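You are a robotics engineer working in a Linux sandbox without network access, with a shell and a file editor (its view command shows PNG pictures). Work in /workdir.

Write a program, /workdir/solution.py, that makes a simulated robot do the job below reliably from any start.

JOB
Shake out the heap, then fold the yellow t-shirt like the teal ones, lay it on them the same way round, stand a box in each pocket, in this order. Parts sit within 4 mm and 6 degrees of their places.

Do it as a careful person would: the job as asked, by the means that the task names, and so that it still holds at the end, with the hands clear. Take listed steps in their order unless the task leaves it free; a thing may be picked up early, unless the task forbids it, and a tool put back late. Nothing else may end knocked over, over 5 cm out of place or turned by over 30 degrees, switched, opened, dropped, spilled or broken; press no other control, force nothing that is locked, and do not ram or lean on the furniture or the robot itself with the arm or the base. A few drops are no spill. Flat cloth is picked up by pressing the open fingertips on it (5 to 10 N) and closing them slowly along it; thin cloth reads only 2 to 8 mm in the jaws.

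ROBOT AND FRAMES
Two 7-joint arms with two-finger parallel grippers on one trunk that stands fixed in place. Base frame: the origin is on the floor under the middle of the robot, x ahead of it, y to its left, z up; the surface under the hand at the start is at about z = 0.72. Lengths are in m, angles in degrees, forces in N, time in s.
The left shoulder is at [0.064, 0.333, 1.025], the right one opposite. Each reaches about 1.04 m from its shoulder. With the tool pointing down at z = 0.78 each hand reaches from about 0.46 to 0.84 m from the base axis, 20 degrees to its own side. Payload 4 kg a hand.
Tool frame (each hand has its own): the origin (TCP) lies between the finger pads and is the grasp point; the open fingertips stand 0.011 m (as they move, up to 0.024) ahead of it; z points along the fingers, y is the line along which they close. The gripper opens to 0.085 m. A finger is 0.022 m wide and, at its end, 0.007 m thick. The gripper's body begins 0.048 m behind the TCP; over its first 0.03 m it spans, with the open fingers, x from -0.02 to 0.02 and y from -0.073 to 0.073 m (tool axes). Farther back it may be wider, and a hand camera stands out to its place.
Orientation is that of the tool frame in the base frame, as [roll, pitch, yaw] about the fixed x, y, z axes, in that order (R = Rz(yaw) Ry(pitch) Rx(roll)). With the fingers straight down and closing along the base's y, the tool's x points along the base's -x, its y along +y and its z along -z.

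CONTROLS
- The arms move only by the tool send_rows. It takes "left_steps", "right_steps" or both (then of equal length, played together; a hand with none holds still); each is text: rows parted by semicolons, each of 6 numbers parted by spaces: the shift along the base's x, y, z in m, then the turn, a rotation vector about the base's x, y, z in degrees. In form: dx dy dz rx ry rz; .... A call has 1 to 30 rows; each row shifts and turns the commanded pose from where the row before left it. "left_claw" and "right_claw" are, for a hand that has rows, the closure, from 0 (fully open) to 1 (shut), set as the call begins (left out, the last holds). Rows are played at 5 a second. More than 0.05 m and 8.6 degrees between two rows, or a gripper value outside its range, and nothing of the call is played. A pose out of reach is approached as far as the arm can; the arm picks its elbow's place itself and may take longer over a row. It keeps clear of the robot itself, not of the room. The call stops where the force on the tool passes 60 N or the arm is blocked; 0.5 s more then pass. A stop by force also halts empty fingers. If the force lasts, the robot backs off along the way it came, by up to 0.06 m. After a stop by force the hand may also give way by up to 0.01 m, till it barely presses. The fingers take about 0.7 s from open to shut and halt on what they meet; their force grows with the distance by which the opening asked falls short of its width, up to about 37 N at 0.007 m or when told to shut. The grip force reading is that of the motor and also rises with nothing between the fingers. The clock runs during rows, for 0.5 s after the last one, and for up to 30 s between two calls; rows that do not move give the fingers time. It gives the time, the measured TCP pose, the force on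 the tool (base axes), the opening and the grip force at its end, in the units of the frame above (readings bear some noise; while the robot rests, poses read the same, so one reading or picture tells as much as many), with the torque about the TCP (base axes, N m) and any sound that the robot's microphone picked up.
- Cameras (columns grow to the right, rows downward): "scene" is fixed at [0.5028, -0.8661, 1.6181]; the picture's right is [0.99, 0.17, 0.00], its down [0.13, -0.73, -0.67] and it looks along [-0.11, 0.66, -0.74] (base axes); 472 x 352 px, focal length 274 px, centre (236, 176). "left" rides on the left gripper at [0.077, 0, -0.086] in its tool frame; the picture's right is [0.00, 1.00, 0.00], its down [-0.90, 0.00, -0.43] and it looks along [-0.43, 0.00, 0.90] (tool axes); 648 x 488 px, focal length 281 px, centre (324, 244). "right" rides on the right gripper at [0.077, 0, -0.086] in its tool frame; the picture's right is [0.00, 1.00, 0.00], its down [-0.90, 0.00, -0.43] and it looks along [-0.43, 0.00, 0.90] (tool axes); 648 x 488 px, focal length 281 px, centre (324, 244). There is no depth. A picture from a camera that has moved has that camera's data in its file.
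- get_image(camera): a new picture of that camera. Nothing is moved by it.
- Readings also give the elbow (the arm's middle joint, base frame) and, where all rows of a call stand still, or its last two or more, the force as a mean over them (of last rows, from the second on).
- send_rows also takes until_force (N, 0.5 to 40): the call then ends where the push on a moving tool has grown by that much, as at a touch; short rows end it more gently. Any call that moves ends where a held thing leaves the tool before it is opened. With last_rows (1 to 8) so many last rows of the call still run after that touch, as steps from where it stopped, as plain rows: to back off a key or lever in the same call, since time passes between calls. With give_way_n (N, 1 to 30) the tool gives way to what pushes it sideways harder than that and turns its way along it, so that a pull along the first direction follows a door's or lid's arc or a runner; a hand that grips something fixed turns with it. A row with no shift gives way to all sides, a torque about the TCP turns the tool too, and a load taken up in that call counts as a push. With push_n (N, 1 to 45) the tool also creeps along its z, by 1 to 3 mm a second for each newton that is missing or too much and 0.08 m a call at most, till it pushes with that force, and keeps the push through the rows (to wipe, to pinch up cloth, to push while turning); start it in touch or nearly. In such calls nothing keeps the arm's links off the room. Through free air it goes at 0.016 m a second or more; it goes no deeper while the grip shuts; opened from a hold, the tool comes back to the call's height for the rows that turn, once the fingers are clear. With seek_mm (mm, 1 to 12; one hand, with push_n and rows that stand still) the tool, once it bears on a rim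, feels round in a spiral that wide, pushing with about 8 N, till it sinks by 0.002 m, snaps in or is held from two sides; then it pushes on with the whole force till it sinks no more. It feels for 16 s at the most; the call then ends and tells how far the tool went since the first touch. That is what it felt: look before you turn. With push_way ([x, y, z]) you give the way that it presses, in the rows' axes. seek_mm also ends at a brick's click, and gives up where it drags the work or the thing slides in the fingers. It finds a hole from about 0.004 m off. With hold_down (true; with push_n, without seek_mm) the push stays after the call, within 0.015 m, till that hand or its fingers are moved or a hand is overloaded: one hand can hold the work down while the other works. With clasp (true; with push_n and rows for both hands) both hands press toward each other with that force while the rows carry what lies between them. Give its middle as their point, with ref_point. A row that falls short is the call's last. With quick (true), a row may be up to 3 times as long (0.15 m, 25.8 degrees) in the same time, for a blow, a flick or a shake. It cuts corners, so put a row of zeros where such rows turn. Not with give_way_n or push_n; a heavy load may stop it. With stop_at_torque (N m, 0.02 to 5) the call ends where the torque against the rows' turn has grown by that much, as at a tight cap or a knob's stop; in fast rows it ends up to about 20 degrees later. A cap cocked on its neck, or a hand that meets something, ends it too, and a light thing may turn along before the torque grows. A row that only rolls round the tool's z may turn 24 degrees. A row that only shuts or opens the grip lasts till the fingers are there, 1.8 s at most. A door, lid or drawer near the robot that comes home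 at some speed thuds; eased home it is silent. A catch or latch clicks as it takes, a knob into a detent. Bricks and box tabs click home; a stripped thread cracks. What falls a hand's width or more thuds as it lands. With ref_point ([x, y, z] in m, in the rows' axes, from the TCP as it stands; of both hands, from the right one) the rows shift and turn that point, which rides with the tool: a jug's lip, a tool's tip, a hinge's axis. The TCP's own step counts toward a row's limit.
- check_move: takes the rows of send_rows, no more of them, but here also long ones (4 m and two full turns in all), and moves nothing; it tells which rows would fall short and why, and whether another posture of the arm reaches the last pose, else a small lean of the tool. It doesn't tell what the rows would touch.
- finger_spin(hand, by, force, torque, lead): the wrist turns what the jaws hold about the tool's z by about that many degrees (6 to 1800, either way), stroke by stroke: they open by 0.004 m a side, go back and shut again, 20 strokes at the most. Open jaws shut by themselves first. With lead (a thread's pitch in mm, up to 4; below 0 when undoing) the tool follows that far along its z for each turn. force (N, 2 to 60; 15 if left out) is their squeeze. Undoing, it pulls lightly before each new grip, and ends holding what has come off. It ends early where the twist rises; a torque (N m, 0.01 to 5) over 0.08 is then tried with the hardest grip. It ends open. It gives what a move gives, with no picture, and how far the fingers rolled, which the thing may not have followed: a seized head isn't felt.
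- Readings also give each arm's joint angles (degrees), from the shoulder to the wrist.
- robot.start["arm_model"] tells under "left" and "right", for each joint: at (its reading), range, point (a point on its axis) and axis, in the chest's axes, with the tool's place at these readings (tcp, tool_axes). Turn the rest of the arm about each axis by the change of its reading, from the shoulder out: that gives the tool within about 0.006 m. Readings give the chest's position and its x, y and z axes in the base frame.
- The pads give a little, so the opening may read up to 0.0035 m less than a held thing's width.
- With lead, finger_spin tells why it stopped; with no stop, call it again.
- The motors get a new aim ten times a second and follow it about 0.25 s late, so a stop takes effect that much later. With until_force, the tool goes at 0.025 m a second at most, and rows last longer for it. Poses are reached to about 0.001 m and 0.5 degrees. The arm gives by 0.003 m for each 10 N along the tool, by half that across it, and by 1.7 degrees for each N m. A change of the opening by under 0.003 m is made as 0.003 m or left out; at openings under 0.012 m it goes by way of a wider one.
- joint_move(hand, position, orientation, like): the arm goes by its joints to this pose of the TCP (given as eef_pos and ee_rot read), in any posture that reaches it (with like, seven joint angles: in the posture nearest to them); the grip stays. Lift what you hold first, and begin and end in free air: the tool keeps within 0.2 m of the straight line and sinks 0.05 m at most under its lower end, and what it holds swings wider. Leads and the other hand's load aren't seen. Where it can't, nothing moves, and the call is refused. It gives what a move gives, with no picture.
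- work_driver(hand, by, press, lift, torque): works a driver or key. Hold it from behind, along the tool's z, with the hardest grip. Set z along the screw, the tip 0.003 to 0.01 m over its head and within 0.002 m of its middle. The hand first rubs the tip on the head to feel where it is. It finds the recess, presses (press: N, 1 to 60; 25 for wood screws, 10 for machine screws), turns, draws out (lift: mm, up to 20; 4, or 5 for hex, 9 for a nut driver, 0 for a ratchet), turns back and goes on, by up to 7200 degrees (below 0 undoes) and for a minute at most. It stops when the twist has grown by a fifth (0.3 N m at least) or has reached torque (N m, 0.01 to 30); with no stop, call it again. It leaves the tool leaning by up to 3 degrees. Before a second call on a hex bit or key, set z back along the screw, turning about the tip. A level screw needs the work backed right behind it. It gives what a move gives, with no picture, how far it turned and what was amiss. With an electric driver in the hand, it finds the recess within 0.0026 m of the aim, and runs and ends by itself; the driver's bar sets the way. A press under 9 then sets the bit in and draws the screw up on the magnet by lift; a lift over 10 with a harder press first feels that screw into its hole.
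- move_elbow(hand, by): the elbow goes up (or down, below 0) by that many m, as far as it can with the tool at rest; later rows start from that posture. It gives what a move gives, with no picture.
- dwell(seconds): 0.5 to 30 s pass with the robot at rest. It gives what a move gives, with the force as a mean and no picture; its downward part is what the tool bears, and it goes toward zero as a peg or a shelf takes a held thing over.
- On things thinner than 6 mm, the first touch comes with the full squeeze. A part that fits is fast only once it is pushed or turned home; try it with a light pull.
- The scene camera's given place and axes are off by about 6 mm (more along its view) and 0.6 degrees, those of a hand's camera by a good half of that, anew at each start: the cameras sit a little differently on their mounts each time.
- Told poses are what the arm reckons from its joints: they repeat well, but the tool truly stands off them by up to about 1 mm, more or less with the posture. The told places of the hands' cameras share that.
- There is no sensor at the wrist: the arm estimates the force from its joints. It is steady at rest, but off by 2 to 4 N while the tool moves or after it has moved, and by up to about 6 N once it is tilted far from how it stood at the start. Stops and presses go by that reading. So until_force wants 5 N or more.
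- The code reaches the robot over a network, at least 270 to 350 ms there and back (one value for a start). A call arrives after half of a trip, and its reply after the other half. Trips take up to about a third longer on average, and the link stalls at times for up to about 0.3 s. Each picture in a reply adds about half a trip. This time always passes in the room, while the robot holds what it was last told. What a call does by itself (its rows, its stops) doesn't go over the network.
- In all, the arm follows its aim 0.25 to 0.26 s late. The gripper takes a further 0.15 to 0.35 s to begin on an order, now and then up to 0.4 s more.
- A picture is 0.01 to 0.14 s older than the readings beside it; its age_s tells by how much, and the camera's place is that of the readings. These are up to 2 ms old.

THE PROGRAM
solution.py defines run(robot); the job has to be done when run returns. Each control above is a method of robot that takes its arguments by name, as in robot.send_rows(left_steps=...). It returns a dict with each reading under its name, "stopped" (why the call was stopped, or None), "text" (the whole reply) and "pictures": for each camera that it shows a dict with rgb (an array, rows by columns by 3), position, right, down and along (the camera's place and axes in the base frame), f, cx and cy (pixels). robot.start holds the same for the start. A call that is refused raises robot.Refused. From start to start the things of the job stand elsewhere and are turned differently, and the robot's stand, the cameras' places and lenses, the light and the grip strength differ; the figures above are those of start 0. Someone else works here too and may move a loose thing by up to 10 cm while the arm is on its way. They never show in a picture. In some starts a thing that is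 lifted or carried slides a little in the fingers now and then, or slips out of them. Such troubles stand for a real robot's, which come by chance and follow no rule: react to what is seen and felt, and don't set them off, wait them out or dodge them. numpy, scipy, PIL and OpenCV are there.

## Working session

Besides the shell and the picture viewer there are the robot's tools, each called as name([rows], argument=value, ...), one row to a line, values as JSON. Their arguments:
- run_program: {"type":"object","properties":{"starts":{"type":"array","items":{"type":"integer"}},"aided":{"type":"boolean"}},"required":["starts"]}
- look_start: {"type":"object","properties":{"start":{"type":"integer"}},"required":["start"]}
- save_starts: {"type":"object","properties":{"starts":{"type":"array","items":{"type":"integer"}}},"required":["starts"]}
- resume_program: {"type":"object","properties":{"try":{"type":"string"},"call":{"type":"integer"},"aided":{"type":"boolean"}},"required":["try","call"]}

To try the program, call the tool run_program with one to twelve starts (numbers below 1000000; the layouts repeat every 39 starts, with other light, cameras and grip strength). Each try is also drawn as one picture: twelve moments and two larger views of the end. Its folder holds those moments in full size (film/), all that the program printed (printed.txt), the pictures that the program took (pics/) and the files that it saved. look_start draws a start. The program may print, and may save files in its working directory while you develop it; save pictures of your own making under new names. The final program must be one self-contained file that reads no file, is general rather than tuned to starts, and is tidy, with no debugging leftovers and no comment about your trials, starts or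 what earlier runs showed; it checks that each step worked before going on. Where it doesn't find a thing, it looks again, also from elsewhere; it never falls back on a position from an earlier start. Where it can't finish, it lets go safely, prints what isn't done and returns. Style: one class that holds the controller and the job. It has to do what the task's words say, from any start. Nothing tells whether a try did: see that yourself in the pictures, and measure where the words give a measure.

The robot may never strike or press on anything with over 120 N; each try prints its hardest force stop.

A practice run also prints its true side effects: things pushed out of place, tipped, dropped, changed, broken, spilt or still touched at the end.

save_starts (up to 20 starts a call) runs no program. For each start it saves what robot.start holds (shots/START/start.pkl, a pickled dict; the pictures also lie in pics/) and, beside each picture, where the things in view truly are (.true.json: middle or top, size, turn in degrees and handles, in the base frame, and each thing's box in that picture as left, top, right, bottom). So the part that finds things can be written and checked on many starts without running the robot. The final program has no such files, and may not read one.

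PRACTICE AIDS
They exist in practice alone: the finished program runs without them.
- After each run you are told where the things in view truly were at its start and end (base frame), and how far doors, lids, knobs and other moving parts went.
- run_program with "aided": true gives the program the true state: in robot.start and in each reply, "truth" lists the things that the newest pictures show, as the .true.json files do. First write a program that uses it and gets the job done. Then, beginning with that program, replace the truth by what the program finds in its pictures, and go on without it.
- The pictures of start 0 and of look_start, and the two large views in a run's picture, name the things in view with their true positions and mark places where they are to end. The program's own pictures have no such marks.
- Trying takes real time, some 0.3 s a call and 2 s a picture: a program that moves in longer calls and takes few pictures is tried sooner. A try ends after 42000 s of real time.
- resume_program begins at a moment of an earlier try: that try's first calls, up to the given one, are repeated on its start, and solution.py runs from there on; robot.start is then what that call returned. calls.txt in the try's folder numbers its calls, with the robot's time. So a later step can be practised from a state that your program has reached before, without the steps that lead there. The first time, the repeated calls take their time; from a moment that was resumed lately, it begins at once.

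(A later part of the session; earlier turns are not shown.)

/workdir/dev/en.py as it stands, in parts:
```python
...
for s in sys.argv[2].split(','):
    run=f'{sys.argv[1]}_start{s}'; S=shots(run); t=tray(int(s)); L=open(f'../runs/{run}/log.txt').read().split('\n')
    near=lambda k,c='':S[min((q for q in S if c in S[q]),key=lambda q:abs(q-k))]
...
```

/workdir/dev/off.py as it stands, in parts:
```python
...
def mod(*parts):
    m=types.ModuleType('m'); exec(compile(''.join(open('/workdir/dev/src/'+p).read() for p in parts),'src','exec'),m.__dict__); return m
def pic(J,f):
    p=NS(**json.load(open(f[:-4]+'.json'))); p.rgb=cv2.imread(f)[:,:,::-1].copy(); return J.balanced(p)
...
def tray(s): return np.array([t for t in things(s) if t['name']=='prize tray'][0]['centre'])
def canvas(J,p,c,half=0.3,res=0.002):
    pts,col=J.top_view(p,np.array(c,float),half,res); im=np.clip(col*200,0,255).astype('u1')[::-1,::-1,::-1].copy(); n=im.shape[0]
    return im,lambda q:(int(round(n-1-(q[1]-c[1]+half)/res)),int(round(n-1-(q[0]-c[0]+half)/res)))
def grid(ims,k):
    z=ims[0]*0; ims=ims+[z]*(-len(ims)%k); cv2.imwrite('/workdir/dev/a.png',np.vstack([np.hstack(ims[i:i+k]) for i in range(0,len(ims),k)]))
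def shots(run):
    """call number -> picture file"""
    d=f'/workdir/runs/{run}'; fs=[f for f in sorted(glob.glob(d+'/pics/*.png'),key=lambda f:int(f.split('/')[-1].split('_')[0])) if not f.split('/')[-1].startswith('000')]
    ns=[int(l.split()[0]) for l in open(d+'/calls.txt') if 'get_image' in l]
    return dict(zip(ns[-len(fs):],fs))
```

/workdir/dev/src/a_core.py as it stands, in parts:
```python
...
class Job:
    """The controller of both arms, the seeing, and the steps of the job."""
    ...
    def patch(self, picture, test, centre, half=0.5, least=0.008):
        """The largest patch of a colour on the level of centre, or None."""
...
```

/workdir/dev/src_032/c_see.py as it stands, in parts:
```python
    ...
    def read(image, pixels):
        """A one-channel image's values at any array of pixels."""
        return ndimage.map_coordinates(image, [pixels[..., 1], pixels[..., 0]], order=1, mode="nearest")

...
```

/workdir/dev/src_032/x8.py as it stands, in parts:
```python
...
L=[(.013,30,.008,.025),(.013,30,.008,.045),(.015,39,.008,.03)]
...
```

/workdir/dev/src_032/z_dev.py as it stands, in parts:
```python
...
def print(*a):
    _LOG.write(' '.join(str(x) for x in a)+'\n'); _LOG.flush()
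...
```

View /workdir/dev/a.png

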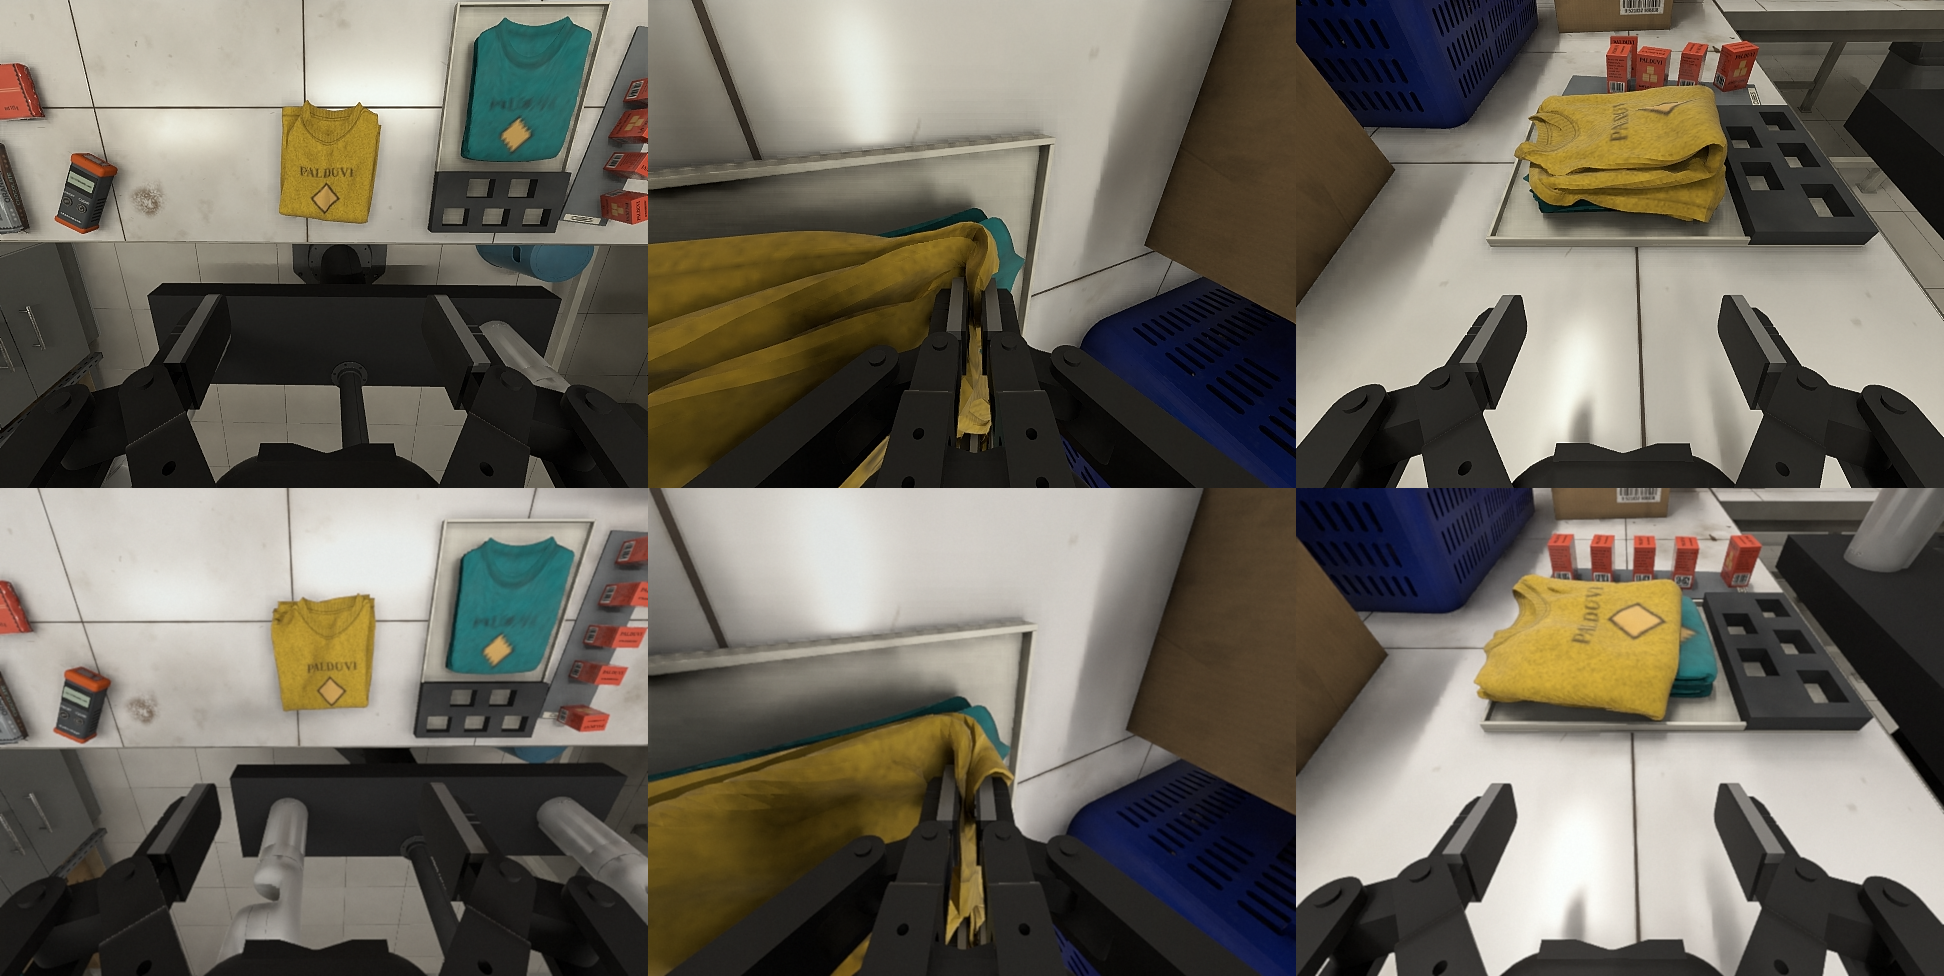

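```bash
cd /workdir/dev; cat q5.py; for r in 030 031; do for d in ../runs/${r}_start*; do echo "== $d $(sed -n 2p $d/log.txt | cut -c1-200)"; grep "packet\|tips\|on pile\|laid" $d/log.txt | sed 's/| \([lr]\) \[[^]]*\] F\[[^]]*\] gap \([0-9.]*\) j\[[^]]*\]/\1 \2/g' | cut -c1-130 | head -6; done; done 2>&1 | head -150
```

```text
from off import *
from scipy import ndimage
J=mod('a_core.py','b_cloth.py').Job(NS(start={})); ims=[]
def find_print(self,picture,frame):
    ticks=np.arange(-120,121)/1000
    green=self.sample(picture,frame.origin+ticks[:,None,None]*frame.up+ticks[None,:,None]*frame.across)[...,1]
    def marks(im): return ndimage.gaussian_filter(im,1.5)-ndimage.gaussian_filter(im,7)
    v,u=np.mgrid[-15:66,-60:61]; out=[]
    for turn in np.radians([-10,-5,0,5,10]):
        a,b=u*np.cos(turn)+v*np.sin(turn),v*np.cos(turn)-u*np.sin(turn)
        pattern=(abs(abs(a)+abs(b)-28)<2.5)+0.35*((abs(a)<52)&(abs(b-50)<8))
        fit=cv2.matchTemplate(marks(-np.log(green+0.05)),marks(np.float32(pattern)),cv2.TM_CCOEFF_NORMED)
        _,best,_,(col,row)=cv2.minMaxLoc(fit); out.append((best,ticks[col+60],ticks[row+15],np.degrees(turn)))
    return max(out),marks(-np.log(green+.05))
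for r,ss in (('030','0 1 3 8 6 14 21'),('031','0 2 8 6 32')):
  for s in ss.split():
    run=f'{r}_start{s}'; S=shots(run); t=tray(int(s)); L=open(f'../runs/{run}/log.txt').read().split('\n')
    near=lambda k,c='':S[min((q for q in S if c in S[q]),key=lambda q:abs(q-k))]
    kp=[int(l.split()[0][1:]) for l in L if ' packet ' in l]; k=[int(l.split()[0][1:]) for l in L if 'on pile' in l][0]; txt=run
    for kk,cam,c,up in ((kp[0],'left',[t[0],t[1]+.45,.733],-1),(kp[1],'left',[t[0],t[1]+.45,.733],1),(k,'right',[t[0]+.057,t[1]+.002,.779],1)):
        p=pic(J,near(kk,cam)); sh=J.patch(p,J.is_yellow,np.array(c),.5); f=J.rectangle(sh,np.array([up,0,0.]))
        (b,u,v,tn),m=find_print(J,p,f)
        try: cr=J.end(sh,f,-1,u,.03); far=min(J.end(sh,f,1,u+q,.012) for q in (.05,-.05))
        except Exception: cr=far=0
        txt+=' | %.2f u%3.0f d%3.0f room %3.0f t%3.0f'%(b,u*1e3,(v-cr)*1e3,(far-v)*1e3,tn)
        im=cv2.cvtColor(np.clip(160-m*500,0,255).astype('u1'),8); cv2.circle(im,(int(u*1e3+120),int(v*1e3+120)),3,(0,0,255),-1); ims.append(im[::-1,::-1])
    print(txt)
grid(ims,6)
== ../runs/030_start0 {'turns': 8, 'rounds': 1, 'shoulders': True, 'half': (0.035, 0.014, 0, 0.022, 0.03, 0.008, 0.072), 'lay': (0.045, -0.002, 0.01, 0.013, 30, 0.006, 0)}
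#92 t=251 tips [-0.007 -0.001]
#96 t=262 tips [-0.007 -0.005]
#100 t=274 tips [-0.007 -0.007]
#100 t=274 packet [0.395 0.101 0.73 ] 178 L=0.215 W=0.199 filled=0.92 print=0.133
#106 t=291 packet [0.425 0.003 0.73 ] 3 L=0.215 W=0.200 filled=0.92 print=0.130
#118 t=316 laid l 0.0059 r 0.0050
== ../runs/030_start1 {'turns': 8, 'rounds': 1, 'shoulders': True, 'half': (0.026, 0.01, 0, 0.017, 0.04, 0.004, 0.066), 'lay': (0.045, -0.002, 0.01, 0.013, 30, 0.006, 0.032)}
#106 t=291 tips [-0.001  0.   ]
#110 t=302 tips [-0.  0.]
#114 t=314 tips [-0. -0.]
#114 t=314 packet [0.464 0.165 0.73 ] -179 L=0.213 W=0.196 filled=0.96 print=0.147
#120 t=331 packet [0.498 0.045 0.73 ] 4 L=0.211 W=0.198 filled=0.95 print=0.131
#132 t=356 laid l 0.0060 r 0.0069
== ../runs/030_start11 {'turns': 8, 'rounds': 1, 'shoulders': True, 'half': (0.026, 0.01, 0, 0.017, 0.04, 0.004, 0.066), 'lay': (0.045, -0.002, 0.01, 0.013, 30, 0.006, 0)}
FAILED the shirt could not be folded and laid neatly
== ../runs/030_start14 {'turns': 8, 'rounds': 1, 'shoulders': False, 'half': (0.035, 0.014, 0, 0.022, 0.03, 0.008, 0.072), 'lay': (0.045, -0.002, 0.01, 0.013, 30, 0.006, 0.032)}
#90 t=239 tips [-0.019 -0.023]
#90 t=239 packet [0.41  0.091 0.73 ] -180 L=0.212 W=0.202 filled=0.94 print=0.144
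#97 t=258 packet [0.446 0.005 0.73 ] 2 L=0.208 W=0.204 filled=0.94 print=0.133
#109 t=286 laid l 0.0064 r 0.0048
#114 t=297 on pile [ -5. -24.   7.   1.] turn -1 L=0.194 W=0.198 filled=0.96
FAILED the shirt could not be folded and laid neatly
== ../runs/030_start2 {'turns': 8, 'rounds': 1, 'shoulders': False, 'half': (0.035, 0.014, 0, 0.022, 0.03, 0.008, 0.072), 'lay': (0.04, 0.012, 0, 0.013, 30, 0.006, 0.038)}
== ../runs/030_start21 {'turns': 8, 'rounds': 1, 'shoulders': True, 'half': (0.026, 0.01, 0, 0.017, 0.04, 0.004, 0.066), 'lay': (0.04, 0.012, 0, 0.013, 30, 0.006, 0.038)}
#92 t=267 tips [-0.002 -0.008]
#97 t=283 tips [-0.003 -0.009]
#102 t=299 tips [-0.006 -0.01 ]
#102 t=299 packet [ 0.404 -0.136  0.73 ] 179 L=0.216 W=0.202 filled=0.91 print=0.159
#109 t=320 packet [ 0.424 -0.13   0.73 ] 8 L=0.217 W=0.199 filled=0.91 print=0.140
#121 t=351 laid l 0.0064 r 0.0040
== ../runs/030_start24 {'turns': 8, 'rounds': 1, 'shoulders': False, 'half': (0.026, 0.01, 0, 0.017, 0.04, 0.004, 0.066), 'lay': (0.04, 0.012, 0, 0.013, 30, 0.006, 0.038)}
#94 t=246 tips [0.004 0.004]
#98 t=257 tips [-0.     0.004]
#102 t=268 tips [-0.01  -0.006]
#102 t=268 packet [0.46  0.048 0.73 ] -174 L=0.215 W=0.212 filled=0.92 print=0.138
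FAILED the shirt could not be folded and laid neatly
== ../runs/030_start3 {'turns': 8, 'rounds': 1, 'shoulders': False, 'half': (0.026, 0.01, 0, 0.017, 0.04, 0.004, 0.066), 'lay': (0.045, -0.002, 0.01, 0.013, 30, 0.006, 0)}
#94 t=268 tips [-0.023 -0.013]
#94 t=268 packet [0.406 0.149 0.73 ] -173 L=0.216 W=0.201 filled=0.94 print=0.150
#101 t=288 packet [0.437 0.056 0.73 ] -2 L=0.223 W=0.199 filled=0.91 print=0.146
#113 t=316 laid l 0.0073 r 0.0059
#118 t=326 on pile [-11.  -7.   9.   5.] turn 1 L=0.206 W=0.205 filled=0.94
== ../runs/030_start32 {'turns': 8, 'rounds': 1, 'shoulders': True, 'half': (0.035, 0.014, 0, 0.022, 0.03, 0.008, 0.072), 'lay': (0.04, 0.012, 0, 0.013, 30, 0.006, 0.038)}
#90 t=251 tips [-0.    -0.001]
#95 t=266 tips [-0.001 -0.001]
#99 t=278 tips [-0.002 -0.   ]
#99 t=278 packet [0.46  0.201 0.73 ] -175 L=0.216 W=0.224 filled=0.85 print=0.138
FAILED the shirt could not be folded and laid neatly
== ../runs/030_start4 {'turns': 8, 'rounds': 1, 'shoulders': True, 'half': (0.035, 0.014, 0, 0.022, 0.03, 0.008, 0.072), 'lay': (0.045, -0.002, 0.01, 0.013, 30, 0.006, 0.032)}
#86 t=245 tips [-0.003  0.006]
#90 t=256 tips [-0.003  0.006]
#94 t=266 tips [-0.003  0.006]
#94 t=266 packet [0.445 0.191 0.73 ] -174 L=0.214 W=0.220 filled=0.90 print=0.146
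FAILED the shirt could not be folded and laid neatly
== ../runs/030_start6 {'turns': 8, 'rounds': 1, 'shoulders': False, 'half': (0.026, 0.01, 0, 0.017, 0.04, 0.004, 0.066), 'lay': (0.045, -0.002, 0.01, 0.013, 30, 0.006, 0.032)}
#92 t=253 tips [-0.008 -0.008]
#96 t=264 tips [-0.008 -0.008]
#100 t=275 tips [-0.01  -0.008]
#100 t=275 packet [0.343 0.064 0.73 ] 180 L=0.214 W=0.202 filled=0.96 print=0.151
#107 t=293 packet [ 0.376 -0.001  0.73 ] 0 L=0.212 W=0.206 filled=0.94 print=0.129
#119 t=323 laid l 0.0043 r 0.0064
== ../runs/030_start8 {'turns': 8, 'rounds': 1, 'shoulders': False, 'half': (0.035, 0.014, 0, 0.022, 0.03, 0.008, 0.072), 'lay': (0.045, -0.002, 0.01, 0.013, 30, 0.006, 0)}
#92 t=259 tips [0.008 0.004]
#96 t=270 tips [-0.007  0.003]
#100 t=281 tips [-0.016 -0.002]
#100 t=281 packet [0.402 0.16  0.73 ] -175 L=0.217 W=0.193 filled=0.92 print=0.126
#107 t=299 packet [0.433 0.056 0.73 ] -8 L=0.213 W=0.184 filled=0.92 print=0.121
#119 t=324 laid l 0.0063 r 0.0050
== ../runs/031_start0 {'turns': 8, 'rounds': 1, 'tol': 0.035, 'shoulders': False, 'sweep': 0, 'half': (-0.008, 0.125, 0), 'lay': (0.013, 30, 0.008, 0, 0)}
#137 t=383 packet [0.411 0.108 0.733] -176 L=0.207 W=0.208 filled=0.94 print=0.161
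#143 t=399 packet [0.427 0.003 0.733] -13 L=0.210 W=0.199 filled=0.95 print=0.128
#151 t=425 laid l 0.0050 r 0.0073
#156 t=435 on pile [-5.  3. 14. 10.] turn -2 L=0.216 W=0.207 filled=0.94
FAILED the shirt could not be folded and laid neatly
== ../runs/031_start1 {'turns': 8, 'rounds': 1, 'tol': 0.035, 'shoulders': False, 'sweep': 0.01, 'half': (-0.018, 0.075, 0.012), 'lay': (0.013, 30, 0, 0.025, 0)}
FAILED the shirt could not be folded and laid neatly
== ../runs/031_start11 {'turns': 8, 'rounds': 1, 'tol': 0.035, 'shoulders': False, 'sweep': 0.015, 'half': (-0.018, 0.075, 0.012), 'lay': (0.013, 30, 0.008, 0, 0)}
FAILED the shirt could not be folded and laid neatly
== ../runs/031_start14 {'turns': 8, 'rounds': 1, 'tol': 0.035, 'shoulders': True, 'sweep': 0.01, 'half': (-0.018, 0.125, 0), 'lay': (0.013, 30, 0, 0.025, 0)}
FAILED the shirt could not be folded and laid neatly
== ../runs/031_start2 {'turns': 8, 'rounds': 1, 'tol': 0.035, 'shoulders': False, 'sweep': 0.015, 'half': (-0.018, 0.125, 0), 'lay': (0.009, 12, 0.004, 0.008, 0.022)}
#92 t=280 packet [0.396 0.301 0.733] -178 L=0.209 W=0.181 filled=0.97 print=0.155
#98 t=297 packet [0.438 0.243 0.733] 3 L=0.212 W=0.183 filled=0.97 print=0.135
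#106 t=323 laid l 0.0043 r 0.0041
#112 t=333 on pile [-0.  7. -4. -4.] turn 2 L=0.225 W=0.176 filled=0.89
== ../runs/031_start21 {'turns': 8, 'rounds': 1, 'tol': 0.035, 'shoulders': False, 'sweep': 0.01, 'half': (-0.018, 0.075, 0.012), 'lay': (0.009, 12, 0.004, 0.008, 0.022)}
FAILED the shirt could not be folded and laid neatly
== ../runs/031_start24 {'turns': 8, 'rounds': 1, 'tol': 0.035, 'shoulders': False, 'sweep': 0.015, 'half': (-0.008, 0.075, 0.012), 'lay': (0.009, 12, 0.004, 0.008, 0.022)}
== ../runs/031_start3 {'turns': 8, 'rounds': 1, 'tol': 0.035, 'shoulders': True, 'sweep': 0.01, 'half': (-0.008, 0.075, 0.012), 'lay': (0.013, 30, 0.008, 0, 0)}
FAILED the shirt could not be folded and laid neatly
== ../runs/031_start32 {'turns': 8, 'rounds': 1, 'tol': 0.035, 'shoulders': False, 'sweep': 0.01, 'half': (-0.008, 0.125, 0), 'lay': (0.009, 12, 0.004, 0.008, 0.022)}
#92 t=260 packet [0.476 0.189 0.733] 173 L=0.206 W=0.198 filled=0.95 print=0.158
#98 t=276 packet [0.496 0.145 0.733] 3 L=0.207 W=0.196 filled=0.96 print=0.152
#106 t=299 laid l 0.0048 r 0.0092
#112 t=308 on pile [-9. -9. 18.  3.] turn -3 L=0.203 W=0.203 filled=0.94
FAILED the shirt could not be folded and laid neatly
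== ../runs/031_start4 {'turns': 8, 'rounds': 1, 'tol': 0.035, 'shoulders': True, 'sweep': 0.015, 'half': (-0.008, 0.125, 0), 'lay': (0.013, 30, 0, 0.025, 0)}
FAILED the shirt could not be folded and laid neatly
== ../runs/031_start6 {'turns': 8, 'rounds': 1, 'tol': 0.035, 'shoulders': False, 'sweep': 0, 'half': (-0.008, 0.075, 0.012), 'lay': (0.013, 30, 0, 0.025, 0)}
#94 t=250 packet [0.339 0.039 0.733] -180 L=0.226 W=0.190 filled=0.95 print=0.100
#101 t=268 packet [ 0.382 -0.001  0.733] 4 L=0.225 W=0.189 filled=0.94 print=0.071
#109 t=291 laid l 0.0049 r 0.0041
#114 t=301 on pile [ -7. 114.  84.  -7.] turn -29 L=0.381 W=0.196 filled=0.67
FAILED the shirt could not be folded and laid neatly
== ../runs/031_start8 {'turns': 8, 'rounds': 1, 'tol': 0.035, 'shoulders': True, 'sweep': 0.015, 'half': (-0.018, 0.125, 0), 'lay': (0.013, 30, 0.008, 0, 0)}
#93 t=276 packet [0.414 0.164 0.733] -180 L=0.212 W=0.182 filled=0.97 print=0.149
#100 t=295 packet [0.435 0.052 0.733] 4 L=0.210 W=0.186 filled=0.97 print=0.143
#108 t=317 laid l 0.0053 r 0.0050
#113 t=326 on pile [ 1. -9.  0.  0.] turn 2 L=0.208 W=0.188 filled=0.95
```

```bash
cd /workdir/dev; sed -n '/def fold_half/,/def rectangle/p' src_031/b_cloth.py | head -40; python3 q5.py; for s in 0 2 8 6 32; do grep " v -\?0" ../runs/031_start$s/log.txt | tail -2 | cut -c1-120; done
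```

```text
    def fold_half(self, shirt, frame):
        """Turns the collar end over till it lies just beyond the hem. Returns how far the hem, which is
        then hidden, lies from the crease, and the folded shirt's frame."""
        opening, inset, low, stroke, rise, apart = 0.035, 0.014, 0.018, 0.045, 0.003, 0.066
        beyond, height, smooth = self.v["half"]
        plans = {}
        for h in HANDS:
            u, hem_u = (self.middle(shirt, frame, v) + out * SIDE[h] for v, out in ((0.34, apart), (0.04, apart + 0.003)))
            grasp = frame.origin + u * frame.across + (self.end(shirt, frame, 1, u, 0.003) - inset) * frame.up
            landing = frame.origin + hem_u * frame.across + (inset + opening / 2 - beyond) * frame.up
            points = self.arc(self.at(grasp, TABLE), self.at(landing, TABLE + low), height, 20, -0.12 * SIDE[h] * Y)
            plans[h] = self.plan(h, points, self.azimuth(frame.up), slack=45, camera=SIDE[h] * Y, flip=True)
        self.pinch(plans, dict.fromkeys(HANDS, -frame.up), opening, level=TABLE + 0.001)
        self.carry({h: plan[1:] for h, plan in plans.items()})
        self.note("half")
        self.release(dict.fromkeys(HANDS, -stroke * frame.up), rise=rise)
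        shirt = self.see_shirt(0.013, frame.origin + 0.11 * frame.up)
        self.profile(shirt, frame)
        if smooth:
            self.smooth_collar(frame.origin + self.middle(shirt, frame, 0.06) * frame.across, -frame.up, smooth)
            shirt = self.see_shirt(0.013, shirt.centre)
        return self.end(shirt, frame, 1, 0, 0.06), self.packet(shirt, -frame.up)

    def smooth_collar(self, edge, outward, height):
        """Strokes a collar that has curled back out over the edge of the folded shirt."""
        hand = "left" if edge[1] > 0 else "right"
        line = ((-0.06, 0.08), (-0.06, 0.012), (-0.03, 0.003), (0.035, 0), (0.045, 0.08))
        points = [(self.at(edge + x * outward, TABLE + height + z), -Z) for x, z in line]
        self.stand({OTHER[hand]: self.parked(OTHER[hand])})
        self.go({hand: self.plan(hand, points, self.azimuth(outward) + 90)}, {hand: 0.06}, step=0.025)

    def rectangle(self, patch, up):
030_start0 | 0.69 u -3 d 45 room 164 t -5 | 0.67 u -4 d 41 room 164 t  0 | 0.72 u -5 d 51 room 149 t  0
030_start1 | 0.77 u -2 d 35 room 172 t  0 | 0.69 u -2 d 33 room 173 t  0 | 0.77 u -4 d 36 room 170 t  0
030_start3 | 0.78 u-10 d 44 room 168 t  0 | 0.75 u-10 d 43 room 170 t  0 | 0.75 u -7 d 50 room 160 t  0
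030_start8 | 0.63 u -6 d 38 room 165 t -5 | 0.55 u -9 d 30 room 169 t -5 | 0.63 u -8 d 44 room 164 t -5
030_start6 | 0.77 u  0 d 34 room 174 t -5 | 0.72 u  1 d 28 room 178 t  0 | 0.68 u -1 d 39 room 177 t  0
030_start14 | 0.78 u -2 d 37 room 173 t  0 | 0.76 u-10 d 34 room 171 t  0 | 0.77 u -6 d 44 room 151 t  0
030_start21 | 0.77 u-12 d 41 room 170 t  5 | 0.81 u -7 d 43 room 166 t  5 | 0.80 u  1 d 82 room 143 t  0
031_start0 | 0.74 u -4 d 31 room 176 t  5 | 0.64 u -3 d 29 room 182 t  0 | 0.67 u -3 d 32 room 183 t 10
031_start2 | 0.74 u-10 d 26 room 179 t  0 | 0.74 u-10 d 22 room 187 t  0 | 0.31 u -2 d 35 room 162 t  0
031_start8 | 0.72 u -7 d 26 room 181 t  0 | 0.73 u -7 d 24 room 182 t  0 | 0.68 u -2 d 32 room 172 t  0
031_start6 | 0.67 u -5 d 15 room 207 t  0 | 0.73 u -5 d 11 room 208 t  0 | 0.30 u-20 d 85 room 260 t  0
031_start32 | 0.74 u-10 d 36 room 170 t -5 | 0.72 u-11 d 38 room 169 t-10 | 0.77 u-13 d 45 room 152 t -5
#129 t=361 v -0.007 0.420 u+ [88, 89, 90, 91, 88, 88, 88, 90, 91] u- [89, 91, 94, 96, 96, 96, 97, 103, 103]
#137 t=383 v 0.007 0.215 u+ [90, 102, 100, 96] u- [106, 103, 102, 100]
#84 t=252 v -0.002 0.430 u+ [81, 83, 84, 84, 81, 79, 79, 81, 82] u- [90, 93, 94, 94, 91, 89, 86, 83, 80]
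#92 t=280 v 0.004 0.223 u+ [87, 87, 85, 82, 76] u- [88, 93, 95, 98, 98]
#85 t=249 v -0.004 0.428 u+ [84, 83, 85, 85, 83, 82, 80, 80, 79] u- [90, 94, 96, 96, 94, 91, 89, 89, 88]
#93 t=276 v 0.007 0.217 u+ [87, 86, 86, 85, 84] u- [91, 95, 96, 95, 93]
#82 t=217 v -0.001 0.434 u+ [76, 77, 78, 77, 76, 76, 76, 77, 78] u- [100, 97, 96, 96, 97, 95, 92, 93, 93]
#90 t=240 v -0.025 0.207 u+ [86, 86, 86, 81, 74] u- [91, 100, 104, 103, 103]
#83 t=233 v -0.001 0.434 u+ [79, 82, 84, 86, 85, 85, 87, 89, 91] u- [101, 99, 97, 93, 90, 85, 79, 78, 76]
#92 t=260 v 0.000 0.215 u+ [96, 94, 89, 82, 75] u- [94, 106, 108, 107, 106]
```

```bash
cd /workdir/dev; cat > st.py <<'E'
from off import *
# st.py run starts [skip] [count] [px]: the pictures behind each 'state' line, with the op that followed
import ast,re
J=mod('a_core.py','b_cloth.py').Job(NS(start={})); ims=[]; a=int(sys.argv[3]) if len(sys.argv)>3 else 0; k=int(sys.argv[4]) if len(sys.argv)>4 else 10; n=int(sys.argv[5]) if len(sys.argv)>5 else 196
for s in sys.argv[2].split(','):
    run=f'{sys.argv[1]}_start{s}'; S=shots(run); t=tray(int(s)); L=open(f'../runs/{run}/log.txt').read().split('\n'); r=[]
    idx=[i for i,l in enumerate(L) if ' state ' in l]
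    for i,j in list(zip(idx,idx[1:]+[len(L)]))[a:a+k]:
        c=int(L[i].split()[0][1:]); p=pic(J,S[max(q for q in S if q<=c)]); sh=J.patch(p,J.is_yellow,np.array([t[0]+.05,t[1]+.45,.722]),.7)
        im,px=canvas(J,p,sh.centre,.3,.6/n); im=cv2.resize(im,(n,n)); last=re.findall(r"'(\w+)'\]",L[i])
        pr=[l for l in L[i:j] if ' press ' in l][:1]
        for h,x,y in re.findall(r"\| ([lr]) \[(-?\d+), (-?\d+)",pr[0]) if pr else []: cv2.circle(im,px((int(x)/1e3,int(y)/1e3)),4,(0,0,255) if h=='r' else (255,0,0),1)
        cv2.putText(im,f"{s} #{c} {last[0] if last else ''}",(2,12),0,.42,(0,0,200),1); r.append(im)
    ims+=r+[r[0]*0]*(k-len(r))
grid(ims,k)
E
python3 st.py 032 65,70,41,66 4 10
```

```text
(no output)
```

View /workdir/dev/a.png

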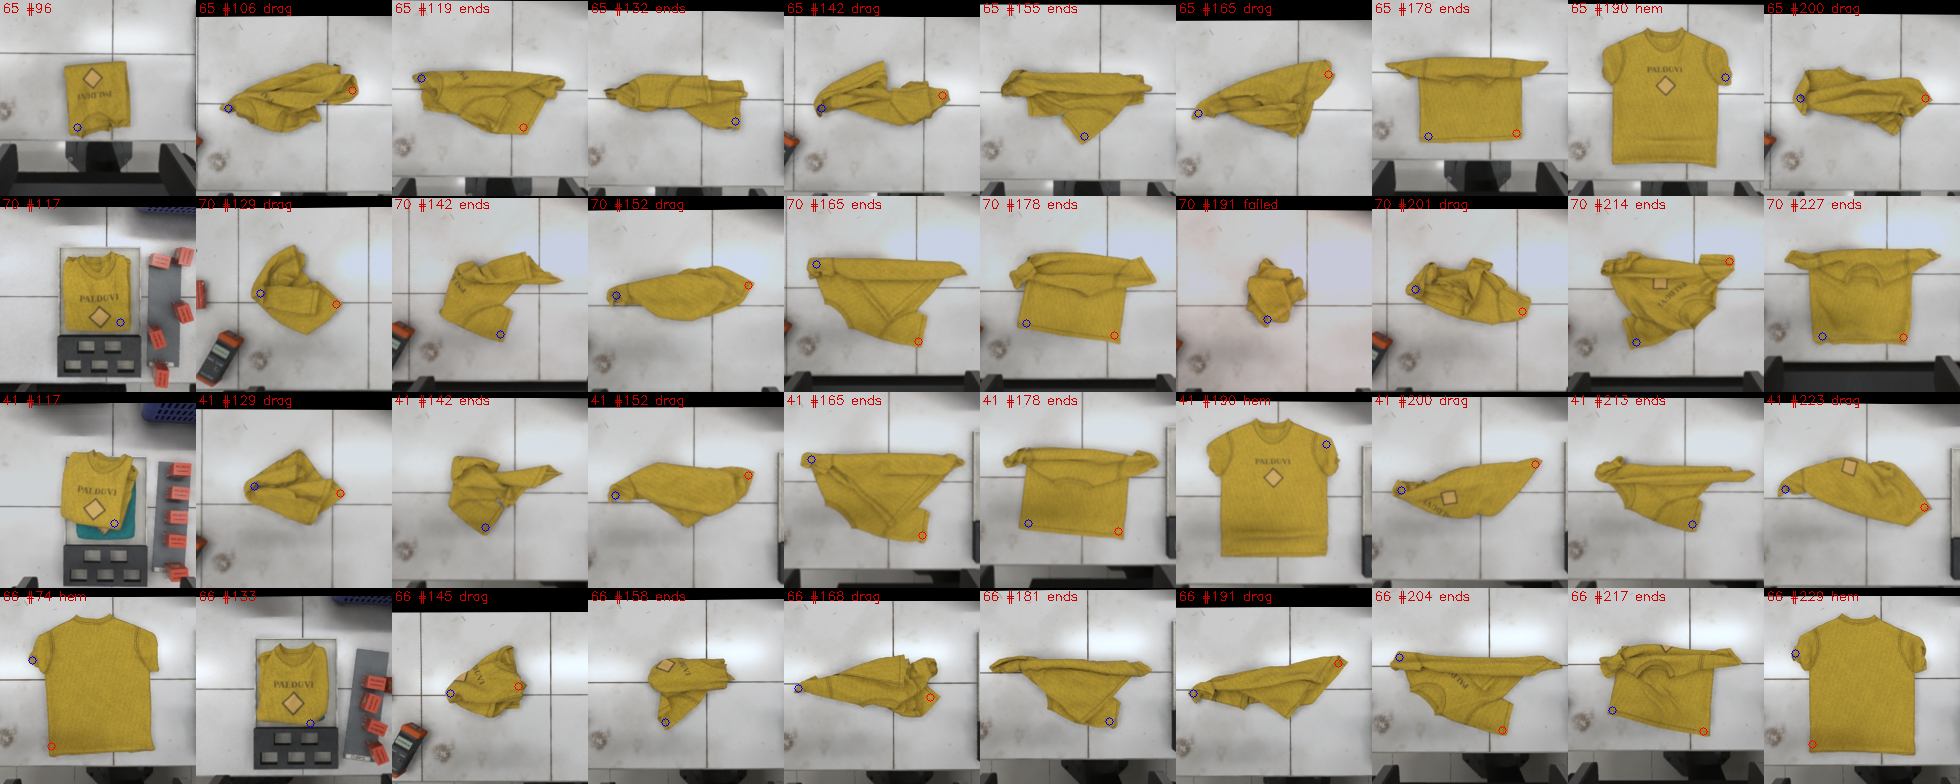

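```bash
cd /workdir; grep -v "press\|pinched\|stretch\|hanging\|calib\|reset\|pic \|peek\|held\|rim\|hover\|above\|sits" runs/032_start70/log.txt | sed 's/| [lr] \[.*//' | cut -c1-190 | tail -32; for s in 65 41 66; do tail -4 runs/032_start$s/log.txt | cut -c1-150; done
```

```text
real 1798864919.6796675
  #242 !! ['right hand out of reach, approached as far as the arm can']  [-38, 13, -18, 87, 4, 80, -4] [39, 2, -1, 145, 29, 42, -104]
#244 t=706 pockets [ 0.      0.0002 -0.0002 -0.0655] 0.93
box [ 0.238 -0.557  0.755] tilt 0 share 0.96 err [ 0.8  0.6 -1.6] yaw 0 truetilt 0 cost 9 1 0.048 [238, -556, 781, -96, -1, 6] [306, -339, 779, -180, 0, 6]
  #278 !! ['right hand out of reach, approached as far as the arm can']  [-38, 13, -18, 87, 4, 80, -4] [15, 6, -29, 145, 35, 45, -108]
#280 t=778 pockets [ 0.0003 -0.0002  0.0001  0.015 ] 0.89
box [ 0.346 -0.545  0.755] tilt 0 share 0.92 err [ 0.2  0.7 -1.7] yaw 0 truetilt 0 cost 11 0 0.048 [347, -549, 781, 111, 0, 18] [251, -299, 778, -180, 0, 18]
  #315 !! ['right hand out of reach, approached as far as the arm can']  [-38, 13, -18, 87, 4, 80, -4] [-13, 4, -46, 145, 36, 38, -122]
#317 t=866 pockets [-0.0001 -0.0002  0.0002  0.0203] 0.90
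box [ 0.418 -0.62   0.756] tilt 1 share 0.92 err [ 1.5  0.7 -1.5] yaw 0 truetilt 0 cost 13 3 0.048 [417, -620, 781, 109, -1, 0] [305, -419, 779, -180, 0, 0]
  #351 !! ['right hand out of reach, approached as far as the arm can']  [-38, 13, -17, 87, 4, 80, -4] [19, 3, -21, 145, 29, 46, -105]
#353 t=936 pockets [-0.     -0.0001 -0.0003 -0.0054] 0.90
box [ 0.574 -0.621  0.756] tilt 0 share 0.91 err [ 0.8  1.2 -0.6] yaw 0 truetilt 0 cost 14 2 0.048 [575, -618, 782, -104, -1, 12] [250, -380, 779, -180, 0, 12]
  #387 !! ['right hand out of reach, approached as far as the arm can']  [-38, 13, -17, 87, 4, 80, -4] [30, 4, -5, 145, 36, 39, -106]
#389 t=1014 pockets [-0.0001  0.0002  0.     -0.0608] 0.88
box [ 0.562 -0.553  0.756] tilt 2 share 0.97 err [ 0.8 -0.3 -0.7] yaw 0 truetilt 0 cost 24 4 0.034 [563, -550, 782, -103, -1, 14] [247, -462, 779, 90, 0, 12]
  #421 !! ['right hand out of reach, approached as far as the arm can']  [-38, 13, -17, 87, 4, 80, -4] [-26, 19, 15, 145, -22, 17, -30]
  #424 !! ['right hand out of reach, approached as far as the arm can']  [-38, 13, -17, 87, 4, 80, -4] [-26, 26, -2, 145, 38, 13, -103]
  #425 !! ['right hand out of reach, approached as far as the arm can']  [-38, 13, -17, 87, 4, 80, -4] [-33, 26, -11, 145, 49, 16, -115]
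  #427 !! ['right hand out of reach, approached as far as the arm can']  [-38, 13, -17, 87, 4, 80, -4] [-43, 22, -23, 145, 50, 21, -116]
  #430 !! ['right hand out of reach, approached as far as the arm can']  [-38, 13, -17, 87, 4, 80, -4] [-70, 45, -66, 145, 77, 49, -150]
  #431 !! ['right hand out of reach, approached as far as the arm can']  [-38, 13, -17, 87, 4, 80, -4] [-72, 53, -74, 145, 78, 58, -153]
  #433 !! ['right hand out of reach, approached as far as the arm can']  [-38, 13, -17, 87, 4, 80, -4] [-76, 55, -86, 145, 74, 67, -154]
  #435 !! ['right hand out of reach, approached as far as the arm can']  [-38, 13, -17, 87, 4, 80, -4] [-74, 63, -86, 145, 77, 73, -158]
  #436 !! ['right hand out of reach, approached as far as the arm can']  [-38, 13, -17, 87, 4, 80, -4] [-73, 63, -86, 145, 78, 73, -158]
  #437 !! ['right hand out of reach, approached as far as the arm can']  [-38, 13, -17, 87, 4, 80, -4] [-73, 64, -86, 145, 78, 74, -158]
the box would not go down into its place
  #447 !! ['right hand out of reach, approached as far as the arm can']  [-38, 13, -17, 87, 4, 80, -4] [-3, 5, -36, 145, 38, 39, -118]
#449 t=1137 pockets [ 0.0008  0.0003 -0.0001  0.0495] 0.92
FAILED no box is to be seen for the empty pockets
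#473 t=1178 end
real 1798865390.7199523
  #395 pic right open 0.43 top 0.772 mid [0.536, 0.12, 0.73] size [0.106 0.327] neck [0.488, 0.257, 0.722]
FAILED the shirt does not cover the pile
#395 t=919 end
real 1798864774.4887788
  #420 pic right open 0.56 top 0.765 mid [0.506, 0.328, 0.73] size [0.138 0.318] neck [0.423, 0.459, 0.722]
FAILED the shirt does not cover the pile
#420 t=1077 end
real 1798865338.4142718
  #450 pic right open 0.24 top 0.772 mid [0.436, 0.058, 0.734] size [0.199 0.172] neck [0.526, 0.037, 0.751]
FAILED the shirt does not cover the pile
#450 t=1065 end
real 1798865244.2344143
```

```bash
cd /workdir/dev; sed -n '/^#389 t=1014 pockets/,$p' ../runs/032_start70/log.txt | cut -c1-230 | grep -v "!!"; python3 - <<'E'
from off import *
S=shots('032_start70'); ks=[k for k in S if k>415]; print(ks)
ims=[]
for k in ks[:16]:
    im=cv2.resize(cv2.imread(S[k]),(486,366),interpolation=cv2.INTER_AREA); cv2.putText(im,str(k),(3,16),0,.6,(0,0,255),2); ims.append(im)
grid(ims,4)
E
```

```text
#389 t=1014 pockets [-0.0001  0.0002  0.     -0.0608] 0.88
#389 t=1014 sits 0 [0.8] 0.1 1.00
#389 t=1014 sits 1 [1.8] 0.4 1.00
#389 t=1014 sits 2 [1.5] 0.4 1.00
#389 t=1014 sits 3 [2.6] 0.6 1.00
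box [ 0.562 -0.553  0.756] tilt 2 share 0.97 err [ 0.8 -0.3 -0.7] yaw 0 truetilt 0 cost 24 4 0.034 [563, -550, 782, -103, -1, 14] [247, -462, 779, 90, 0, 12]
#406 t=1044 hover [ 0.4  1.1 -0.4] 1.00 | r [564, -548, 832, -103, 0, 14] F[0, 0, 0] gap 0.0500 j[-2, 20, 80, 54]
#412 t=1053 held [-1.4 -0.5  1.8] [-1.  6. -0.] 0.73 err [0.3 0.5 1.2] tilt 4/0 | r [564, -548, 807, -103, -1, 14] F[1, 1, -1] gap 0.0326 j[-2, 20, 79, 51]
#415 t=1062 held [-1.5 -0.2 -0.7] [0. 3. 0.] 0.77 err [-1.2 -0.3  1.4] tilt 3/4 | r [245, -467, 816, 89, 0, 18] F[-1, -2, -1] gap 0.0326 j[29, -35, -3, 42]
#415 t=1062 rim [  0.4  -0.5   0.4 -16.9] 0.67 | r [245, -467, 816, 89, 0, 18] F[-1, -2, -1] gap 0.0326 j[29, -35, -3, 42]
#418 t=1068 held [ 9.8  1.4 -0.4] [-1.  1. -4.] 0.43 err [ 9.4  0.7 10.2] tilt 1/29 | r [247, -470, 778, 90, 0, 21] F[0, -5, 5] gap 0.0326 j[24, -40, 5, 40]
#418 t=1068 above 0.0001 off 0.0093 turn 4 0.43 | r [247, -470, 778, 90, 0, 21] F[0, -5, 5] gap 0.0326 j[24, -40, 5, 40]
#420 t=1070 held [-3.9  1.2 -6.9] [ -2. -37.  -0.] 0.80 err [-3.3 -0.1  3.7] tilt 37/30 | r [247, -466, 812, 90, 0, 22] F[1, -1, -2] gap 0.0326 j[27, -35, 0, 46]
#420 t=1070 rim [ 0.000e+00  3.000e+00  1.000e-01 -1.601e+02] 0.77 | r [247, -466, 812, 90, 0, 22] F[1, -1, -2] gap 0.0326 j[27, -35, 0, 46]
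#422 t=1073 held [ 1.8 -1.1 -0.1] [2. 7. 1.] 0.73 err [-2.1 -0.6  3.7] tilt 10/10 | r [247, -460, 811, 90, -1, 1] F[0, 2, -3] gap 0.0326 j[15, -22, -30, 17]
#422 t=1073 rim [ 1.000e-01  2.800e+00  0.000e+00 -1.333e+02] 0.79 | r [247, -460, 811, 90, -1, 1] F[0, 2, -3] gap 0.0326 j[15, -22, -30, 17]
#426 t=1080 held [  3.3  -2.7 -12.9] [-4. -3. -0.] 0.78 err [-1.9 -1.1  3.9] tilt 4/5 | r [252, -458, 787, 90, 4, -6] F[0, 0, 2] gap 0.0326 j[-11, 49, -115, 16]
#426 t=1080 above 0.0139 off 0.0144 turn 4 0.78 | r [252, -458, 787, 90, 4, -6] F[0, 0, 2] gap 0.0326 j[-11, 49, -115, 16]
#428 t=1082 held [-0.1 -0.   1. ] [0. 1. 0.] 0.83 err [-2.  -0.7  4.2] tilt 3/3 | r [251, -458, 808, 90, 2, -7] F[0, 0, 1] gap 0.0326 j[-23, 50, -116, 21]
#428 t=1082 rim [   0.6    1.9   -0.  -123.8] 0.62 | r [251, -458, 808, 90, 2, -7] F[0, 0, 1] gap 0.0326 j[-23, 50, -116, 21]
#432 t=1089 held [  3.1  -1.6 -13.2] [-3. -2. -1.] 0.78 err [-1.4 -1.1  4.6] tilt 3/4 | r [251, -459, 788, 90, 2, -6] F[1, 1, -1] gap 0.0326 j[-74, 78, -153, 58]
#432 t=1089 above 0.0137 off 0.0141 turn 3 0.78 | r [251, -459, 788, 90, 2, -6] F[1, 1, -1] gap 0.0326 j[-74, 78, -153, 58]
#434 t=1091 held [0.1 0.1 0.1] [ 0. -0. -0.] 0.83 err [-2.1 -0.7  4.7] tilt 2/3 | r [250, -458, 810, 90, 1, -7] F[0, 1, 0] gap 0.0326 j[-86, 74, -154, 67]
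#434 t=1091 rim [  0.4   1.3  -0.  -72.6] 0.67 | r [250, -458, 810, 90, 1, -7] F[0, 1, 0] gap 0.0326 j[-86, 74, -154, 67]
#438 t=1098 held [  4.1  -2.9 -15.4] [-2. -2. -0.] 0.78 err [-2.5 -0.4  5.1] tilt 3/3 | r [252, -460, 790, 90, 2, -7] F[-2, 2, 1] gap 0.0326 j[-86, 78, -158, 74]
#438 t=1098 above 0.0158 off 0.0166 turn 3 0.78 | r [252, -460, 790, 90, 2, -7] F[-2, 2, 1] gap 0.0326 j[-86, 78, -158, 74]
the box would not go down into its place
reset right [ -14.   26.  -61.  130.   37.   63. -162.]
reset right [  -3.    5.  -36.  145.   38.   39. -118.]
#449 t=1137 pockets [ 0.0008  0.0003 -0.0001  0.0495] 0.92
#449 t=1137 sits 0 [0.4] 0.4 1.00
#449 t=1137 sits 1 [2.2] 0.7 0.97
#449 t=1137 sits 2 [1.8] 0.6 1.00
#449 t=1137 sits 3 [2.4] 0.4 0.86
FAILED no box is to be seen for the empty pockets
#473 t=1178 end
real 1798865390.7199523
[418, 420, 422, 426, 428, 432, 434, 438, 446, 449, 451, 453, 455, 457, 459, 461, 463, 465, 467, 469, 471, 473]
```

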